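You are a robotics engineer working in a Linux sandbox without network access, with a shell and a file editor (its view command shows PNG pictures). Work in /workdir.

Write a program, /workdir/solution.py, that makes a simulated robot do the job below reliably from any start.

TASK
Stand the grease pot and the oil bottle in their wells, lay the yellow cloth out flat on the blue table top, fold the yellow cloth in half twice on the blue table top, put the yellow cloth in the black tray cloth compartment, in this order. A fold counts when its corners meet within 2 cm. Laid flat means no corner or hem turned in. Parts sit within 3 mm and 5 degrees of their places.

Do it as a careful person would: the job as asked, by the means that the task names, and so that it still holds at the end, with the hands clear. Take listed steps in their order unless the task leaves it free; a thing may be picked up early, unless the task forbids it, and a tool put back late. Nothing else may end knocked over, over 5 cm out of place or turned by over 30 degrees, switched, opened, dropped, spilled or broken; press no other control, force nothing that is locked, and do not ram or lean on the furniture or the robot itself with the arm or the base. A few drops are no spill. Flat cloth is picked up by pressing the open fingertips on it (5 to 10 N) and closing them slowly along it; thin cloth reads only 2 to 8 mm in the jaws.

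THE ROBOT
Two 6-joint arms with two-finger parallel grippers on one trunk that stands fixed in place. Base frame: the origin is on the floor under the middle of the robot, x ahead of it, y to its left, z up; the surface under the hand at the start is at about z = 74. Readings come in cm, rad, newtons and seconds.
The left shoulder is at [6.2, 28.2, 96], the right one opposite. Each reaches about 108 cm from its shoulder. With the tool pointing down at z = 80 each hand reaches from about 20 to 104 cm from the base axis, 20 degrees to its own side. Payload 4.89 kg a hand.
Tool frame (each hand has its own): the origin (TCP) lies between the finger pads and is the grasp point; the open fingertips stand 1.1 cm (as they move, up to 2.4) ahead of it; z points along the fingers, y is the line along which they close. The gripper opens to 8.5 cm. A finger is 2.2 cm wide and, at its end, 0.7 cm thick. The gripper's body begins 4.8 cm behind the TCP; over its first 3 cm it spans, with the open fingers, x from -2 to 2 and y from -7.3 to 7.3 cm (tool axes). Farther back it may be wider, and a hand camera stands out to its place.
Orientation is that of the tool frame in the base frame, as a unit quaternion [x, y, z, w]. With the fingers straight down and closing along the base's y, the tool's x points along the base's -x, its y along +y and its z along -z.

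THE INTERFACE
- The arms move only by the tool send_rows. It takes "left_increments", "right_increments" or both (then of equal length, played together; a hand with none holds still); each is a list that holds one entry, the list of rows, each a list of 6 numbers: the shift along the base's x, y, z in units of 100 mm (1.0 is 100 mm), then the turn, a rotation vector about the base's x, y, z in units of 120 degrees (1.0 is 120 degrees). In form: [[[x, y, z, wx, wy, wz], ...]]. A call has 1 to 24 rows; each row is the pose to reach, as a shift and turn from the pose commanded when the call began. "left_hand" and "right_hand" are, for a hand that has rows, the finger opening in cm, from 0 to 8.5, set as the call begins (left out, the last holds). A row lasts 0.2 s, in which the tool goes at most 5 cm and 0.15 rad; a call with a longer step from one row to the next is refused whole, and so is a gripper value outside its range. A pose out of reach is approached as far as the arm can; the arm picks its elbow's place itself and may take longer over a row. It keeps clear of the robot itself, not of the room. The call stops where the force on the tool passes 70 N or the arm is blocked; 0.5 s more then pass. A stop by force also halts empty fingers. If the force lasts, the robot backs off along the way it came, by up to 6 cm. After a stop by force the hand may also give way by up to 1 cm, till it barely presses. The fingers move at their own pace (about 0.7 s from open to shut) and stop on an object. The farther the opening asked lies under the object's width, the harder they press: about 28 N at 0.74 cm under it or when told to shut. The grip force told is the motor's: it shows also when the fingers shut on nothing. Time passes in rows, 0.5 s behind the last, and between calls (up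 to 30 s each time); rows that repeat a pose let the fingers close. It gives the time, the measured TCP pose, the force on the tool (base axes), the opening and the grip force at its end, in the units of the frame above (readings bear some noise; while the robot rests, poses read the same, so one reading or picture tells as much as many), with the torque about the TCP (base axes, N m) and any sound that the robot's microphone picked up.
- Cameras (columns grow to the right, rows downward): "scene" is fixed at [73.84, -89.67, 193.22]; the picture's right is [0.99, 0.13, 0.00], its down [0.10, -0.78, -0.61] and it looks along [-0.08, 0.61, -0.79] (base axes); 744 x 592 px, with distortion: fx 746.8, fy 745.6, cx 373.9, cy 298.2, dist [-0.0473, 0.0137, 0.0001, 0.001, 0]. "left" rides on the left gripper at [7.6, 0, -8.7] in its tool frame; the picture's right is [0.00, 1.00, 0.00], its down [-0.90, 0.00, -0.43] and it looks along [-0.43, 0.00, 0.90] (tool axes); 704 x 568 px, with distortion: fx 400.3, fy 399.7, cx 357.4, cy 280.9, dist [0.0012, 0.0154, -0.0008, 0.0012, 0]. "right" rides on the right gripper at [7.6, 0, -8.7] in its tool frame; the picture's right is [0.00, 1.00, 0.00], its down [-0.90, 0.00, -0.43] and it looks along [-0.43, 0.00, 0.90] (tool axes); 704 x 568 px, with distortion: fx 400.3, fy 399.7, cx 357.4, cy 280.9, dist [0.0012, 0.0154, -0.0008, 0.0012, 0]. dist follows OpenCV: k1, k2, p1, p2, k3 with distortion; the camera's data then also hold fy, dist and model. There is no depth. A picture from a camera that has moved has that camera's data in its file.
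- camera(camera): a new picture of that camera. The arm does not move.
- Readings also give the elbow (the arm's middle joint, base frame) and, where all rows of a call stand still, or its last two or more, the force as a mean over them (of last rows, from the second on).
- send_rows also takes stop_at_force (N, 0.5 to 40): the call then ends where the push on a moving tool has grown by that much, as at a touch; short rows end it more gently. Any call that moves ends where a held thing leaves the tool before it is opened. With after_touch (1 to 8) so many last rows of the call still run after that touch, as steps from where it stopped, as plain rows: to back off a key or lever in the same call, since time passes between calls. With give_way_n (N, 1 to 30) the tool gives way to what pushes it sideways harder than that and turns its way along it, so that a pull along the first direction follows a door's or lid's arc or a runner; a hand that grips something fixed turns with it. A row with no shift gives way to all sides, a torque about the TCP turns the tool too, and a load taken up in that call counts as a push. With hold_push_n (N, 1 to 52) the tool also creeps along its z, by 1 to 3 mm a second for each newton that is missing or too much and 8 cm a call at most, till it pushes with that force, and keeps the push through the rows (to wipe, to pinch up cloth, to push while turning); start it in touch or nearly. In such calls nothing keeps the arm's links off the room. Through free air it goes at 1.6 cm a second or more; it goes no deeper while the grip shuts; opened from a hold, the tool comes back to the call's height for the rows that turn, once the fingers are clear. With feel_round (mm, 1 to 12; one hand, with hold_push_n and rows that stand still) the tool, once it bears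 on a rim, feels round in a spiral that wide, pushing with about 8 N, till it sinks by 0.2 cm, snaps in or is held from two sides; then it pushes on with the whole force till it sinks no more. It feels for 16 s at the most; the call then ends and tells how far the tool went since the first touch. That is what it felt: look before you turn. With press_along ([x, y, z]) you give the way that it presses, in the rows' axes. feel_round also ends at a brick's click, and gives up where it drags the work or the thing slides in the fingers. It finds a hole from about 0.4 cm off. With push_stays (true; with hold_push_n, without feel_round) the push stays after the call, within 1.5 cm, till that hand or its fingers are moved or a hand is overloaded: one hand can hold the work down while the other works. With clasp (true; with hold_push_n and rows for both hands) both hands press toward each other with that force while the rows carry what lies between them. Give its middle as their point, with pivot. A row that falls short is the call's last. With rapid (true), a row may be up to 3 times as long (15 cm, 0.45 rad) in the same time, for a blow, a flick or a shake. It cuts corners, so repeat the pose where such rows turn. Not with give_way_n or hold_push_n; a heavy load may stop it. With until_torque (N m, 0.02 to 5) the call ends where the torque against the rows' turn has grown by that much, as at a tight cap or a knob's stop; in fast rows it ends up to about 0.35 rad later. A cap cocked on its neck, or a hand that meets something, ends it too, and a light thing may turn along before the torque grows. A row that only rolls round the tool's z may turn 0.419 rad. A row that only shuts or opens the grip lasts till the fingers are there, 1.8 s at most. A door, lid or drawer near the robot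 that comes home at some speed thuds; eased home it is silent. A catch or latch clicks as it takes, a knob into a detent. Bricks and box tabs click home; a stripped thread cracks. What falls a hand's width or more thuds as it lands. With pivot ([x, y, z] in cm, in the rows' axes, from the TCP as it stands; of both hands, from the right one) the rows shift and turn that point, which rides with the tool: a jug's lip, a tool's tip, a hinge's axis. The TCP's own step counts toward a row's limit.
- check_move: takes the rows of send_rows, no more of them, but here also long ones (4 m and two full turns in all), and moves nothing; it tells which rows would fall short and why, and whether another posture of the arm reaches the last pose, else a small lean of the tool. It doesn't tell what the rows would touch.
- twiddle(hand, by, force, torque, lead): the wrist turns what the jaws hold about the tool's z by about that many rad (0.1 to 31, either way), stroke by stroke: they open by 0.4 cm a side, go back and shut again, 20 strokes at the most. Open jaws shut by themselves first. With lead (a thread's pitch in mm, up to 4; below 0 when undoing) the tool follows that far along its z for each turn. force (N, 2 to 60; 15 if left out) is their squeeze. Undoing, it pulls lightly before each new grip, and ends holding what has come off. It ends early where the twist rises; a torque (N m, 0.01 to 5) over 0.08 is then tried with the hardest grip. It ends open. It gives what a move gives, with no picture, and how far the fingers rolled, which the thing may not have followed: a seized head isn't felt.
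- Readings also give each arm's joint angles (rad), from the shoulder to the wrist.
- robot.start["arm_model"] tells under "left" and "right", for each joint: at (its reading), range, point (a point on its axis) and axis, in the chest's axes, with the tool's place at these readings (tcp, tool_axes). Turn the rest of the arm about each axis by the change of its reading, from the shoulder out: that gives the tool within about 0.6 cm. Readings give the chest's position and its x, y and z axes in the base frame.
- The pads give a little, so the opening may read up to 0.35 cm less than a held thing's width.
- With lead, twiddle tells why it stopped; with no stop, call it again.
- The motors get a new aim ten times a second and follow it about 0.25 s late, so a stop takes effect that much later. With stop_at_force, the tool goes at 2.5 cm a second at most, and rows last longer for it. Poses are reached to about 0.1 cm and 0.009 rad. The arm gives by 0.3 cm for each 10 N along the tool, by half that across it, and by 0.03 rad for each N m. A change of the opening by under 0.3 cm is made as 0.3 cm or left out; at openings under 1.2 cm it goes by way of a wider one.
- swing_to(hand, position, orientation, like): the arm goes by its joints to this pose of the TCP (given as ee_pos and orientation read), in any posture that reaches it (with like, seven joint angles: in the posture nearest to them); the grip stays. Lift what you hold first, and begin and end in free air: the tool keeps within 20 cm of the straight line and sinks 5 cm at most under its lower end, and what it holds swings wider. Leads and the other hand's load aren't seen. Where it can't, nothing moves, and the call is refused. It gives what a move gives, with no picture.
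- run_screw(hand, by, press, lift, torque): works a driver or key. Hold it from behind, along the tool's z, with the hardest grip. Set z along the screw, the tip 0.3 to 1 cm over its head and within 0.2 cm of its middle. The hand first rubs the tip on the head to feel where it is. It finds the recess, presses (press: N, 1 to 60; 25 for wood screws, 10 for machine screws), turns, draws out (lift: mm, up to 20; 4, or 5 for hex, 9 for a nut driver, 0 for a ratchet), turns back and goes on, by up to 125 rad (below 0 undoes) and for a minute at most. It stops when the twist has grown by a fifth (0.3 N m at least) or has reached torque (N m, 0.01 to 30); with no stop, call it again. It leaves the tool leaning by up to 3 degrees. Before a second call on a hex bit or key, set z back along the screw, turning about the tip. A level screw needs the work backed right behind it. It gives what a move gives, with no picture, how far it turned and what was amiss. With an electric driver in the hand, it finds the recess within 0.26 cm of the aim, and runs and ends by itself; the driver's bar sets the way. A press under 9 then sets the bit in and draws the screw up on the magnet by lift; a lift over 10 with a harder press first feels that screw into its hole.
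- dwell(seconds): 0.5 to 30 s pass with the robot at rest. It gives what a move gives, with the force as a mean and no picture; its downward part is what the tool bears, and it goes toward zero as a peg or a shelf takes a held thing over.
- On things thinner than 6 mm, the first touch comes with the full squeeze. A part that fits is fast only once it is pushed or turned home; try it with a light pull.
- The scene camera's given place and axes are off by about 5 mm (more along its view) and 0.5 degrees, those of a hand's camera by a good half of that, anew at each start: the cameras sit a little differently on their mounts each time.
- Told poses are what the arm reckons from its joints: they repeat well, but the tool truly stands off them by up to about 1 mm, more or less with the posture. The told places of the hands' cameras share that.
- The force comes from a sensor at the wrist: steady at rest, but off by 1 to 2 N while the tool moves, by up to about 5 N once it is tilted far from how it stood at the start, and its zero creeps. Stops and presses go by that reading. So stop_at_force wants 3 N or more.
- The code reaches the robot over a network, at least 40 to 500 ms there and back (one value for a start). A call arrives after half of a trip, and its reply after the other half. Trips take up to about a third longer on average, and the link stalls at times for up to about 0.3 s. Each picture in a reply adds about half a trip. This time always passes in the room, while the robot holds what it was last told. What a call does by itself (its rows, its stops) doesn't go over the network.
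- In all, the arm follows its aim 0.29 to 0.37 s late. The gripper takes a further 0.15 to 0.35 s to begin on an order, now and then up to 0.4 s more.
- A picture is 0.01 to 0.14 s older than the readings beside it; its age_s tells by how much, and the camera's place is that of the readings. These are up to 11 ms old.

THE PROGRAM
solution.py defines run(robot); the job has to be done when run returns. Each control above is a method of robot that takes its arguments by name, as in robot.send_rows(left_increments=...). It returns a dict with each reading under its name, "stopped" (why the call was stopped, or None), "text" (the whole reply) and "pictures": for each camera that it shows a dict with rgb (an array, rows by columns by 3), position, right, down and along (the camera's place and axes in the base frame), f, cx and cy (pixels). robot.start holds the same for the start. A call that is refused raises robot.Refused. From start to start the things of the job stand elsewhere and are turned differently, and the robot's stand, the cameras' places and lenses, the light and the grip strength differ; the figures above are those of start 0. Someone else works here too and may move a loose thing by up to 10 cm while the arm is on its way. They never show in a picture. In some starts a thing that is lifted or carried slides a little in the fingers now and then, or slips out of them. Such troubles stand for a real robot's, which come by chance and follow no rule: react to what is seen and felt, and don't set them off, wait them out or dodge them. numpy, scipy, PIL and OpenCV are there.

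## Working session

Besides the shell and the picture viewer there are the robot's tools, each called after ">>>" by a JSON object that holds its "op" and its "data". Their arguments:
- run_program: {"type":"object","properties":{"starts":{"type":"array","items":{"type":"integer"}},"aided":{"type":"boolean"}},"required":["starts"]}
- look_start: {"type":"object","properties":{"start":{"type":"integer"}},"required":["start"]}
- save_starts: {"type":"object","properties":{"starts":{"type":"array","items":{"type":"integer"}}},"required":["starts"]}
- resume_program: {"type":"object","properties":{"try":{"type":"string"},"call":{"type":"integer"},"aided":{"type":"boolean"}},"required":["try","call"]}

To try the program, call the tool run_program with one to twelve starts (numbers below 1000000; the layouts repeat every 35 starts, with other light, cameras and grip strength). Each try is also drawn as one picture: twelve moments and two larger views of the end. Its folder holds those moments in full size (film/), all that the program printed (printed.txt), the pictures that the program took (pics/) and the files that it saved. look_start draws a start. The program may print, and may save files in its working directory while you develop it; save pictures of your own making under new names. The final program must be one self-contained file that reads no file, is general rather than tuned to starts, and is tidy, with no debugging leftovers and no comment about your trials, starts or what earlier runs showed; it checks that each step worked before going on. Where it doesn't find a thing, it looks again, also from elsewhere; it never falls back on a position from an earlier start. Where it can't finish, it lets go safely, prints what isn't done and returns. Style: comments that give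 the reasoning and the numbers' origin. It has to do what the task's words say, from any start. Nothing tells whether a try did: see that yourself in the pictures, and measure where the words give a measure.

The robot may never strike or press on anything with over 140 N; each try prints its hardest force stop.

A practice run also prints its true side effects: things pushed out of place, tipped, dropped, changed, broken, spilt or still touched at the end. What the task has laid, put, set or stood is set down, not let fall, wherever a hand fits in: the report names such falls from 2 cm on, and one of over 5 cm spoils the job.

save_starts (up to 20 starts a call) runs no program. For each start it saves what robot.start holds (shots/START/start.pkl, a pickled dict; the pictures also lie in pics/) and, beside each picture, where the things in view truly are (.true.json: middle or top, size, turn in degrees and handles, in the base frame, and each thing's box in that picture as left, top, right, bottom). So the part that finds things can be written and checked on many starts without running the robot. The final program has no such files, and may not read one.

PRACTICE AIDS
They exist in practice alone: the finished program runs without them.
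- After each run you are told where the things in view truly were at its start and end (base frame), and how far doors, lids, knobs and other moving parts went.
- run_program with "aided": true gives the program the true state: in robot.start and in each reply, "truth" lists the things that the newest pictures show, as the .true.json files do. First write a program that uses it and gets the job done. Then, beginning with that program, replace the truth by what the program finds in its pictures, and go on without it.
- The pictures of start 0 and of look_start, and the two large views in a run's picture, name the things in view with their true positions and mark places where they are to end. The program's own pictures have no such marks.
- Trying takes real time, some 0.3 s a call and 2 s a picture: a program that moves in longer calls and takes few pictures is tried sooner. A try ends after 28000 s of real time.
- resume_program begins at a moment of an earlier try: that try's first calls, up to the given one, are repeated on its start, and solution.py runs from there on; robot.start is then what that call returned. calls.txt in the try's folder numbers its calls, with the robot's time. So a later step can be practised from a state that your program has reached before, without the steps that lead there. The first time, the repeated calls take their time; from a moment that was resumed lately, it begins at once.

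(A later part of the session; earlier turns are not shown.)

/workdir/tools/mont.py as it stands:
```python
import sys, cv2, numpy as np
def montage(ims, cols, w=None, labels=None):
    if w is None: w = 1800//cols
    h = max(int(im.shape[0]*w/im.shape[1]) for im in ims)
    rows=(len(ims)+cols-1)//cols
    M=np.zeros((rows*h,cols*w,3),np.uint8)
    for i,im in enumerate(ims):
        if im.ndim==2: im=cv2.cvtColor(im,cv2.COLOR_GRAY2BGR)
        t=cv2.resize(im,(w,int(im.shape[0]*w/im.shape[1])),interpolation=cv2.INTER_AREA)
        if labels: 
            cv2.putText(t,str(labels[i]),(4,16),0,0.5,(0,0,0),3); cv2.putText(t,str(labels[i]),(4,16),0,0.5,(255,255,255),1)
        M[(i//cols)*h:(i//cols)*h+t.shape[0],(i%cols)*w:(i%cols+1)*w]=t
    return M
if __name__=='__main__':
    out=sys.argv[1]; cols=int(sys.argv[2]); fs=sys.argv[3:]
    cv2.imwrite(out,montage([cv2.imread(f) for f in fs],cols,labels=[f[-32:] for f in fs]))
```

View /workdir/tmp/m.jpg

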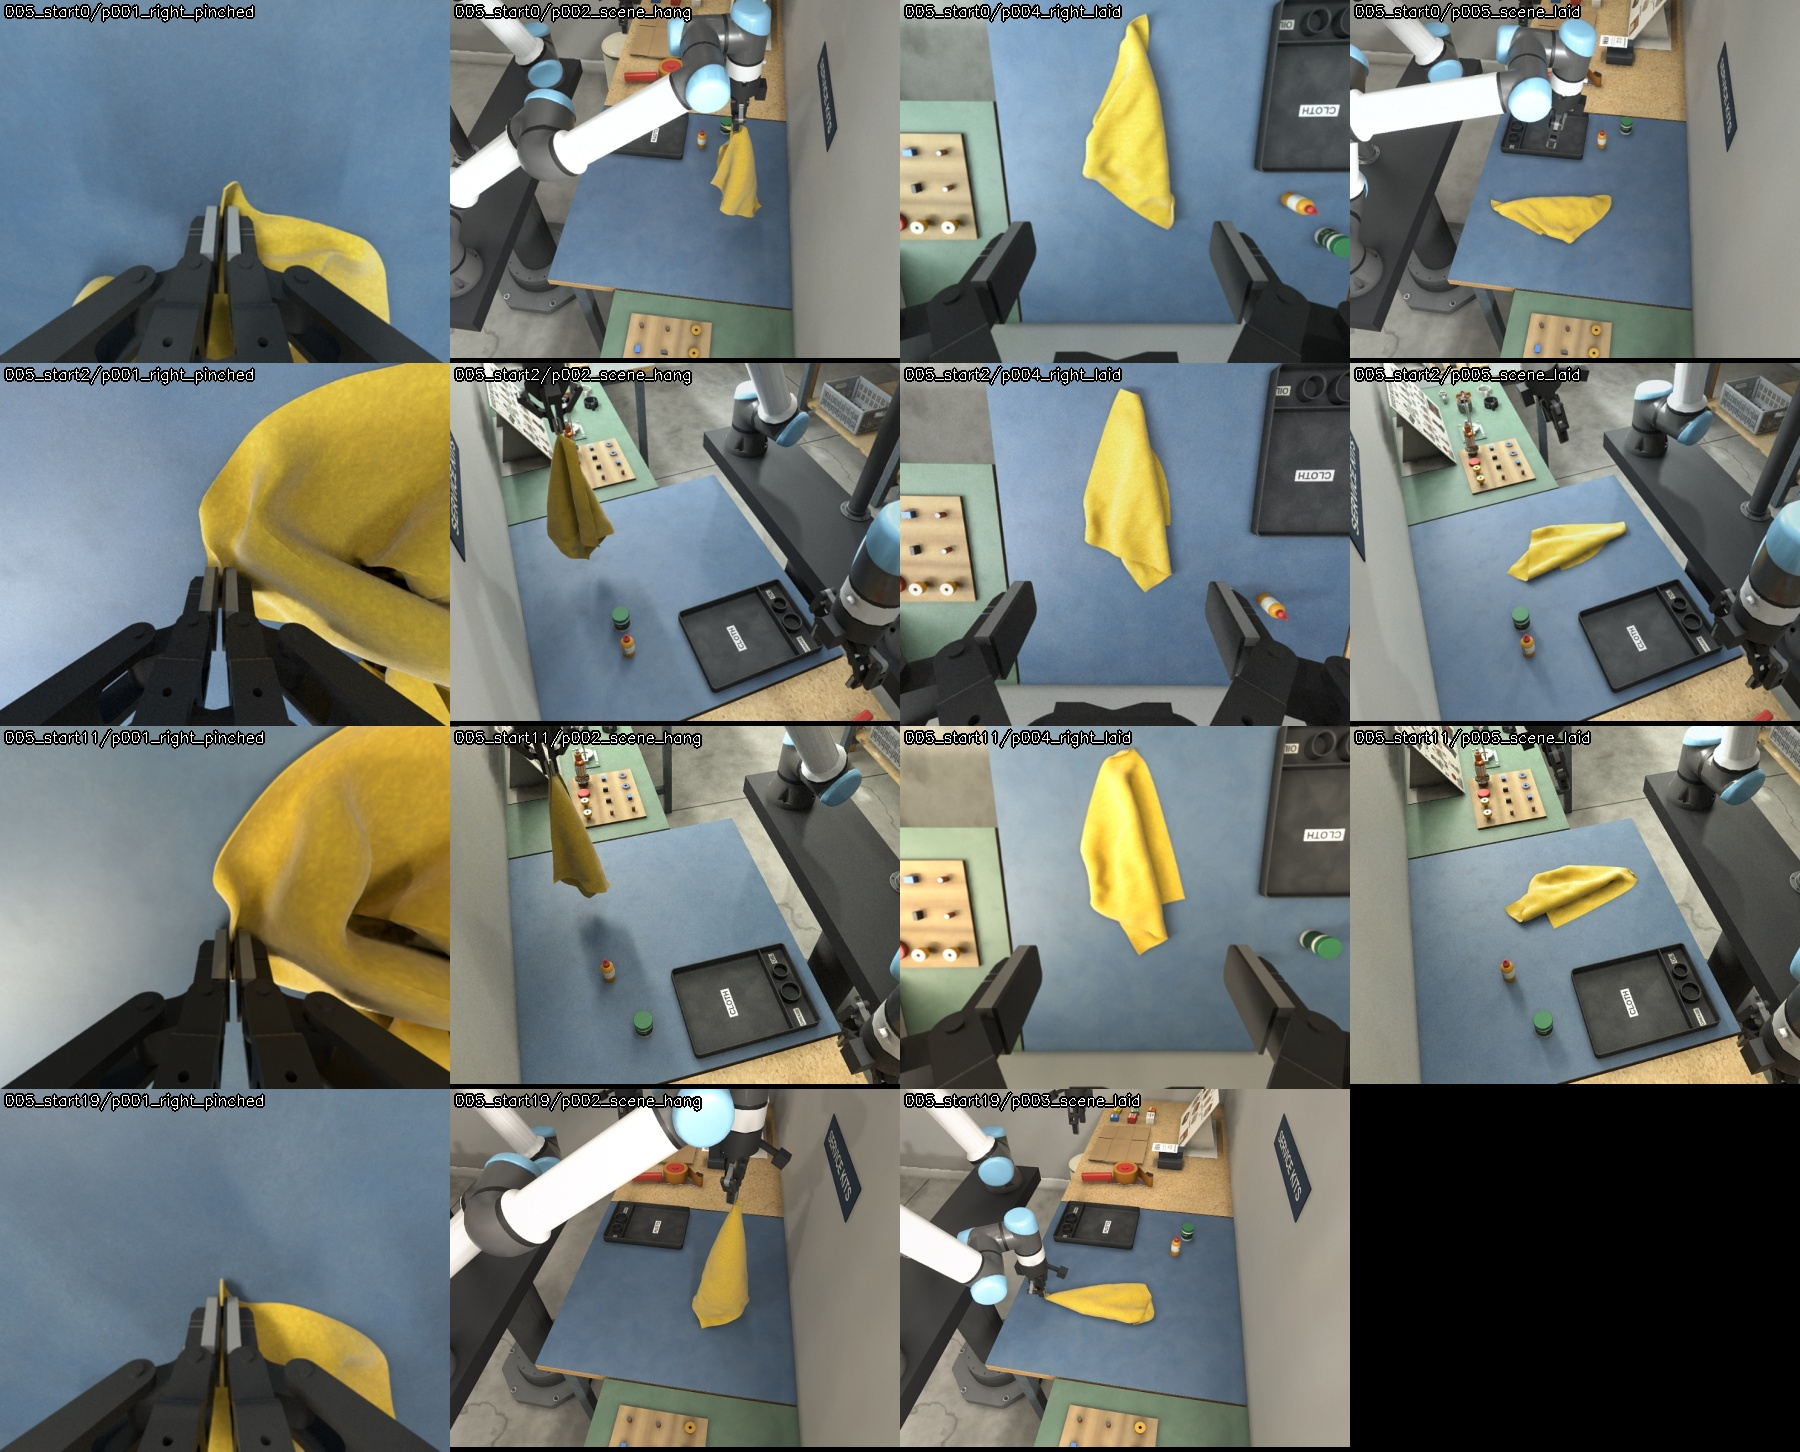

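```bash
cd /workdir; cat > dev/a_core.py <<'E'
import itertools

import cv2
import numpy as np
from scipy.optimize import least_squares
from scipy.spatial.transform import Rotation

HANDS = ("left", "right")
SIDE = {"left": 1.0, "right": -1.0}
UP = np.array([0.0, 0.0, 1.0])


class Trouble(Exception):
    """A step cannot be finished; the message says why."""


# ---------------------------------------------------------------------------
# Geometry. Lengths are in cm and angles in rad, in the base frame.
# A hand's pose is [x, y, z, yaw, lean x, lean y]: the place of the shut
# fingertips, the turn about the vertical, and the way in which the fingers
# lean off the vertical, times the angle. At yaw 0 the jaws close along y and
# the hand's camera is on the robot's side of the fingers.
# ---------------------------------------------------------------------------

TIP = 2.45  # shut fingertips ahead of the TCP (robot data; a touch reads the same)
FINGERS_DOWN = np.diag([-1.0, 1.0, -1.0])


def unit(v):
    return np.asarray(v, float) / max(np.linalg.norm(v), 1e-9)


def dist(a, b):
    return float(np.linalg.norm(np.subtract(a, b)))


def heading(v):
    return float(np.arctan2(v[1], v[0]))


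def towards(angle):
    return np.array([np.cos(angle), np.sin(angle)])


def left_of(v):
    return np.array([-v[1], v[0]])


def wrap(angle, period=2 * np.pi):
    return (angle + period / 2) % period - period / 2


def pose(xy, z, yaw=0.0, lean=(0.0, 0.0)):
    return np.array([xy[0], xy[1], z, yaw, lean[0], lean[1]], float)


def raised(p, by):
    return p + [0, 0, by, 0, 0, 0]


def axes_of(p):
    """The tool's axes at pose p, as columns."""
    lean = cv2.Rodrigues(np.array([p[5], -p[4], 0.0]))[0]
    return lean @ cv2.Rodrigues(UP * p[3])[0] @ FINGERS_DOWN


def tcp_of(p):
    return p[:3] - TIP * axes_of(p)[:, 2]


def between(a, b, count):
    """count poses from a (left out) to b."""
    return [a + (b - a) * k / count for k in range(1, count + 1)]


# ---------------------------------------------------------------------------
# The arms' shape, to choose poses that are in reach and clear of each other,
# the table and the wall. The lengths are those of robot.start["arm_model"].
# ---------------------------------------------------------------------------

ARM_FOOT = np.array([6.0, 42.0, 96.0])  # left arm's first axis, at shoulder height
SHOULDER_IN, WRIST_IN = 13.8, 12.7      # offsets out of the arm's plane
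UPPER_ARM, FOREARM, WRIST_LINK, WRIST_TO_TCP = 42.5, 39.2, 10.0, 24.2
LONGEST = 80.0     # of 81.7 stretched out; beyond it the elbow has to race
ROLL_LIMIT = 2.9   # the last joint ends at 3.05


class Arm:
    """One arm's posture (elbow up, as it starts) with its hand at pose p."""

    def __init__(self, hand, p):
        side, tool = SIDE[hand], axes_of(p)
        foot = ARM_FOOT * [1, side, 1]
        tcp = p[:3] - TIP * tool[:, 2]
        wrist = tcp - WRIST_TO_TCP * tool[:, 2]
        span = max(dist(wrist[:2], foot[:2]), WRIST_IN + 1)
        self.bearing = heading(wrist - foot) + side * np.arcsin(WRIST_IN / span)
        ahead = np.append(towards(self.bearing), 0)
        across = np.append(left_of(ahead), 0)
        link = unit(np.cross(tool[:, 2], across))
        inner = wrist - WRIST_LINK * link
        outer = inner + side * WRIST_IN * across
        self.stretch = dist(outer, foot)
        cosine = (UPPER_ARM**2 + self.stretch**2 - FOREARM**2) / (2 * UPPER_ARM * self.stretch)
        rise = np.arctan2(outer[2] - foot[2], (outer - foot) @ ahead) + np.arccos(np.clip(cosine, -1, 1))
        elbow = foot + UPPER_ARM * (np.cos(rise) * ahead + np.sin(rise) * UP)
        inwards = -side * SHOULDER_IN * across
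        self.fits = 22 < self.stretch <= LONGEST and abs(p[3] - self.bearing) < ROLL_LIMIT

        def on_tool(x, y, z):
            return tcp + tool @ [x, y, z]

        # Rods (from, to, radius); the joints' housings overhang by about 2 cm.
        self.rods = [
            (foot + inwards, elbow + inwards, 6.5),
            (elbow, outer, 5.0),
            (outer + 2 * side * across, inner, 5.0),
            (inner - 2 * link, wrist, 5.0),
            (wrist - 2 * tool[:, 2], on_tool(0, 0, -10), 4.5),
            (on_tool(0, 0, -11), on_tool(7.6, 0, -9.7), 2.8),  # camera
            (on_tool(0, -5, -6), on_tool(0, 5, -6), 2.3),      # knuckles
        ]

    def balls(self):
        """The rods as rows of (x, y, z, radius)."""
        rows = []
        for a, b, radius in self.rods:
            along = np.linspace(0, 1, int(dist(a, b) / 4) + 2)[:, None]
            rows.append(np.column_stack([a + along * (b - a), np.full(len(along), radius)]))
        return np.vstack(rows)


def clearance(left, right):
    """The least gap between the two arms at these poses."""
    a, b = Arm("left", left).balls(), Arm("right", right).balls()
    gaps = np.linalg.norm(a[:, None, :3] - b[None, :, :3], axis=2) - a[:, None, 3] - b[None, :, 3]
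    return float(gaps.min())


def within_reach(hand, p, along=None, most=1.0):
    """p, leaning outwards by as little as brings it into reach.

    A lean pulls the wrist back towards the shoulder. With along (a unit
    vector), the fingers lean only along that line.
    """
    outwards = unit(p[:2] - ARM_FOOT[:2] * [1, SIDE[hand]])
    way = outwards if along is None else along * np.sign(along @ outwards)
    for angle in np.arange(0, most + 0.01, 0.04):
        leaning = p + np.r_[0, 0, 0, 0, angle * way]
        if Arm(hand, leaning).stretch <= LONGEST - 0.5:
            break
    return leaning


# ---------------------------------------------------------------------------
# Moving and feeling
# ---------------------------------------------------------------------------

ROW_TURN = 0.13  # rad in a row, of the 0.15 allowed
OPEN = 8.5


class Body:
    """The robot's controls, in terms of poses."""

    def __init__(self, robot):
        self.robot = robot
        self.readings = robot.start

    def at(self, hand):
        tool = Rotation.from_quat(self.readings[hand + "_orientation"]).as_matrix()
        fingers = tool[:, 2]
        lean = unit(fingers[:2]) * np.arccos(np.clip(-fingers[2], -1, 1))
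        upright = cv2.Rodrigues(np.array([-lean[1], lean[0], 0.0]))[0] @ tool
        tip = np.array(self.readings[hand + "_ee_pos"]) + TIP * fingers
        p = pose(tip, tip[2], heading(-upright[:, 0]), lean)
        bearing = Arm(hand, p).bearing
        p[3] = bearing + wrap(p[3] - bearing)  # the side on which the last joint stands
        return p

    def gap(self, hand):
        return self.readings[hand + "_finger_gap"]

    def force(self, hand):
        return np.array(self.readings[hand + "_contact_force"])

    def send(self, rows, jaws=None, **options):
        for hand, hand_rows in rows.items():
            options[hand + "_increments"] = [hand_rows]
            if jaws and hand in jaws:
                options[hand + "_hand"] = float(np.clip(jaws[hand], 0, OPEN))
        self.readings = self.robot.send_rows(**options)

    def stay(self, hands, rows=1, jaws=None, **options):
        self.send({hand: [[0.0] * 6] * rows for hand in hands}, jaws, **options)

    def set_jaws(self, jaws):
        self.stay(list(jaws), 1, jaws)

    def follow(self, paths, speed=4.5, jaws=None, **options):
        """Takes each hand through its poses (equally many for both), at speed cm a row.

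        Tells whether the hands arrived without a stop.
        """
        paths = {hand: np.array([self.at(hand), *poses]) for hand, poses in paths.items()}
        costs = []
        for path in paths.values():
            steps = np.diff(path, axis=0)
            turns = np.linalg.norm(steps[:, 3:], axis=1)
            shifts = np.linalg.norm(steps[:, :3], axis=1) + TIP * np.linalg.norm(steps[:, 4:], axis=1)
            costs.append(np.maximum(shifts / speed, turns / ROW_TURN))
        marks = np.r_[0, np.cumsum(np.max(costs, axis=0) + 1e-6)]
        count = int(np.ceil(marks[-1]))
        samples = np.linspace(0, marks[-1], count + 1)[1:]
        for part in np.array_split(samples, int(np.ceil(count / 24))):
            rows, goals = {}, {}
            for hand, path in paths.items():
                now = self.at(hand)
                poses = np.column_stack([np.interp(part, marks, column) for column in path.T])
                rows[hand] = [self.row(now, p) for p in poses]
                goals[hand] = poses[-1]
            self.send(rows, jaws, **options)
            short = any(dist(self.at(hand)[:3], goal[:3]) > 1.0 or abs(self.at(hand)[3] - goal[3]) > 0.1
                        for hand, goal in goals.items())
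            if self.readings["stopped"] or short:
                return False
        return True

    def move(self, goals, speed=4.5, jaws=None, **options):
        return self.follow({hand: [p] for hand, p in goals.items()}, speed, jaws, **options)

    @staticmethod
    def row(start, goal):
        """A row of send_rows: its units are 10 cm and 120 degrees."""
        turn = Rotation.from_matrix(axes_of(goal) @ axes_of(start).T).as_rotvec()
        return [*map(float, (tcp_of(goal) - tcp_of(start)) / 10), *map(float, turn / np.radians(120))]

    def picture(self, camera):
        return self.robot.camera(camera=camera)["pictures"][camera]
E
cat > dev/dbg.py <<'E'
# ---- development only -------------------------------------------------------
import os, pickle, time
_T0 = time.time(); _N = [0]; TRUTH = {}
def START(): return int(os.getcwd().split('start')[-1].split('_')[0])
def _remember(reply):
    for t in reply.get('truth') or []: TRUTH[t['name']] = t
def cloth_truth():
    c = TRUTH.get('yellow cloth')
    return None if c is None else (c['own_corners'], c['lies_open'], c['top_z'])
def corner_gaps():
    c = np.array(TRUTH['yellow cloth']['own_corners'])
    return {f'{i}{j}': round(dist(c[i], c[j]), 1) for i in range(4) for j in range(i + 1, 4)}
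_send, _picture = Body.send, Body.picture
def send(self, rows, jaws=None, **options):
    _send(self, rows, jaws, **options)
    L = self.readings; _N[0] += 1
    s = ' | '.join(f"{h[0]} {np.round(self.at(h), 2).tolist()} F{L[h+'_contact_force']} g{L[h+'_finger_gap']}/{L[h+'_grasp_force']}" for h in rows)
    print(f"   #{_N[0]} [{time.time()-_T0:5.0f}] t={L['time_s']} n={len(next(iter(rows.values())))} {jaws or ''} {options or ''} {s}", (L['stopped'] or '')[:110])
    extra = [l for l in L['text'].split('\n') if not l.startswith(('time_s', 'left_', 'right_', 'chest', 'left joints', 'right joints', 'truth')) and l.strip() and l != L['stopped']]
    if extra: print('      TEXT:', ' / '.join(extra)[:500])
def picture(self, camera, tag=''):
    r = self.robot.camera(camera=camera); _N[0] += 1
    TRUTH.pop('yellow cloth', None); _remember(r)
    P = r['pictures'][camera]
    rec = dict(pic={k: v for k, v in P.items() if k != 'rgb'}, png=cv2.imencode('.png', np.asarray(P['rgb'], np.uint8))[1], truth=r.get('truth'), reply={k: v for k, v in self.readings.items() if k not in ('pictures', 'truth', 'text')})
    if not tag:
        import inspect
        tag = '-'.join(f.function for f in inspect.stack()[1:4] if f.function not in ('view', 'run', '<module>', '<dictcomp>', '<listcomp>'))
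    pickle.dump(rec, open(f'p{_N[0]:03d}_{camera}_{tag}.pkl', 'wb'))
    print(f'   #{_N[0]} PIC {camera} {tag}', cloth_truth() or '')
    return P
Body.send, Body.picture = send, picture
E
cat > tools/pk.py <<'E'
import sys,pickle,glob,cv2
sys.path.insert(0,'/workdir/tools')
from mont import montage
def load(f):
    d=pickle.load(open(f,'rb'))
    if 'png' in d: d['pic']['rgb']=cv2.imdecode(d['png'],1)
    return d
if __name__=='__main__':
    cols=int(sys.argv[1]); fs=[f for a in sys.argv[2:] for f in sorted(glob.glob(a))]
    ims=[load(f)['pic']['rgb'][:,:,::-1].copy() for f in fs]
    cv2.imwrite('/workdir/tmp/m.jpg',montage(ims,cols,labels=[f.replace('runs/','')[:-4] for f in fs]))
E
cat > tmp/t1.py <<'E'
exec(open('/workdir/dev/a_core.py').read())
import pickle,glob
for f in sorted(glob.glob('/workdir/runs/00[45]*/p*.pkl'))[::4]+['/workdir/shots/8/start.pkl']:
    d=pickle.load(open(f,'rb')); r=d.get('reply',d)
    if 'left_ee_pos' not in r: print(r.keys()); continue
    class R: start=r
    b=Body(R)
    for h in HANDS:
        p=b.at(h); a=Arm(h,p)
        print(h,np.round(p,2),round(a.bearing,3),round(p[3]-a.bearing,3),r[h+'_joint angles'],np.round(a.rods[1][0],1),r[h+'_elbow'],round(a.stretch,1))
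    print(clearance(b.at('left'),b.at('right')))
E
python3 tmp/t1.py
```

```text
dict_keys(['stopped', 'text', 'taken'])
dict_keys(['stopped', 'text', 'taken'])
dict_keys(['stopped', 'text', 'taken'])
dict_keys(['stopped', 'text', 'taken'])
dict_keys(['stopped', 'text', 'taken'])
dict_keys(['stopped', 'text', 'taken'])
dict_keys(['stopped', 'text', 'taken'])
dict_keys(['stopped', 'text', 'taken'])
left [ 36.17  64.95 101.32   0.     0.     0.  ] 0.992 -0.99 [-1.012, -0.305, 0.0, 2.096, 1.791, 1.571, -1.011] [ -0.8  31.5 136.6] [-0.22, 30.81, 136.51] 41.0
right [ 64.31 -16.1  102.    -0.     0.     0.  ] 0.218 -0.218 [0.206, 0.333, 0.0, 1.431, 1.765, 1.571, 0.206] [ 19.7 -39.  136.1] [19.5, -38.49, 136.21] 61.8
36.83322980674511
```

```bash
cd /workdir; sed -i 's/SHOULDER_IN, WRIST_IN = 13.8, 12.7 /SHOULDER_IN, WRIST_IN = 13.8, 13.3 /' dev/a_core.py
cat > dev/x_common.py <<'E'
Z = 74.0
PARK = {'left': pose((35, 42), 105, 0.3), 'right': pose((35, -42), 105, -0.3)}
def own():
    return np.array(TRUTH['yellow cloth']['own_corners'])
def look(b, h, xy, tag, z=112):
    o = 'left' if h == 'right' else 'right'
    b.move({h: within_reach(h, pose((xy[0] + 2, xy[1]), z, 0, (-0.2, 0))), o: PARK[o]}, jaws={h: OPEN})
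    return b.picture(h, tag)
def pinch(b, G, gap=3.0, push=7, pics=False):
    b.move({h: raised(p, 12) for h, p in G.items()}, jaws={h: gap for h in G})
    b.move({h: raised(p, 0.8) for h, p in G.items()})
    b.move({h: raised(p, -1) for h, p in G.items()}, speed=0.5, stop_at_force=4)
    if len(G) > 1: b.stay(list(G), 3, hold_push_n=push)
    if pics:
        for h in G: b.picture(h, 'pressed')
    b.stay(list(G), 3, {h: 0 for h in G}, hold_push_n=push)
    if pics:
        for h in G: b.picture(h, 'pinched')
def closing(hand, v, prefer):
    "yaw at which the jaws close along v, nearest to prefer"
    return prefer + wrap(heading(v) - np.pi / 2 - prefer, np.pi)
def lay2(b, W, x_end, width=None, drag=38):
    "both hands hold; lift, stretch, lay"
    L, R = b.at('left'), b.at('right')
    d = dist(L[:2], R[:2])
    b.move({'left': raised(L, 8), 'right': raised(R, 8)}, speed=2.5, jaws={'left': 0, 'right': 0})
    def both(x, z, w, lean=0.0):
        return {h: within_reach(h, pose((x, W + SIDE[h] * w / 2), z, -SIDE[h] * np.pi / 2, (lean, 0)), along=np.array([1.0, 0])) for h in HANDS}
    xs = x_end + drag
    b.move(both(xs - 8, Z + 36, d), speed=3)
    b.move(both(xs - 8, Z + 36, 44), speed=0.5, stop_at_force=4)
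    w = dist(b.at('left')[:2], b.at('right')[:2]); print('TAUT', w)
    b.picture('scene', 'taut')
    w -= 0.8
    b.move(both(xs, Z + 33, w), speed=2)
    P = [both(xs - 5, Z + 27, w, 0.1), both(x_end + 6, Z + 4, w, 0.4), both(x_end, Z + 1.0, w, 0.4)]
    b.follow({h: [p[h] for p in P] for h in HANDS}, speed=2.5)
    b.picture('scene', 'laid')
    b.set_jaws({h: 3.5 for h in HANDS})
    b.follow({h: [b.at(h) + [-3, 0, 3, 0, 0, 0], b.at(h) + [-3, 0, 15, 0, 0, 0]] for h in HANDS})
    return w
E
cat > dev/e3.py <<'E'
def run(robot):
    b = Body(robot); _remember(robot.start)
    tab = np.array(TRUTH['black tray']['centre'][:2]) + [16, -23.5] if 'black tray' in TRUTH else np.array(TRUTH['blue table top']['top'][:2])
    c = own(); m = np.array(TRUTH['yellow cloth']['centre'][:2])
    look(b, 'right', m, 'heap')
    G = {}
    for h, k in (('left', 2), ('right', 3)):
        u = unit(m - c[k, :2])
        G[h] = pose(c[k, :2] + 1.8 * u, Z, closing(h, u, -SIDE[h] * 0.2))
    print(G, clearance(G['left'], G['right']))
    pinch(b, G, pics=True)
    W = tab[1] - 12; x_end = tab[0] - 34.5 + 10
    lay2(b, W, x_end)
    look(b, 'right', (x_end + 15, W), 'flat')
    print(corner_gaps())
E
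cat dev/a_core.py dev/dbg.py dev/x_common.py dev/e3.py > solution.py
```

```text
(no output)
```

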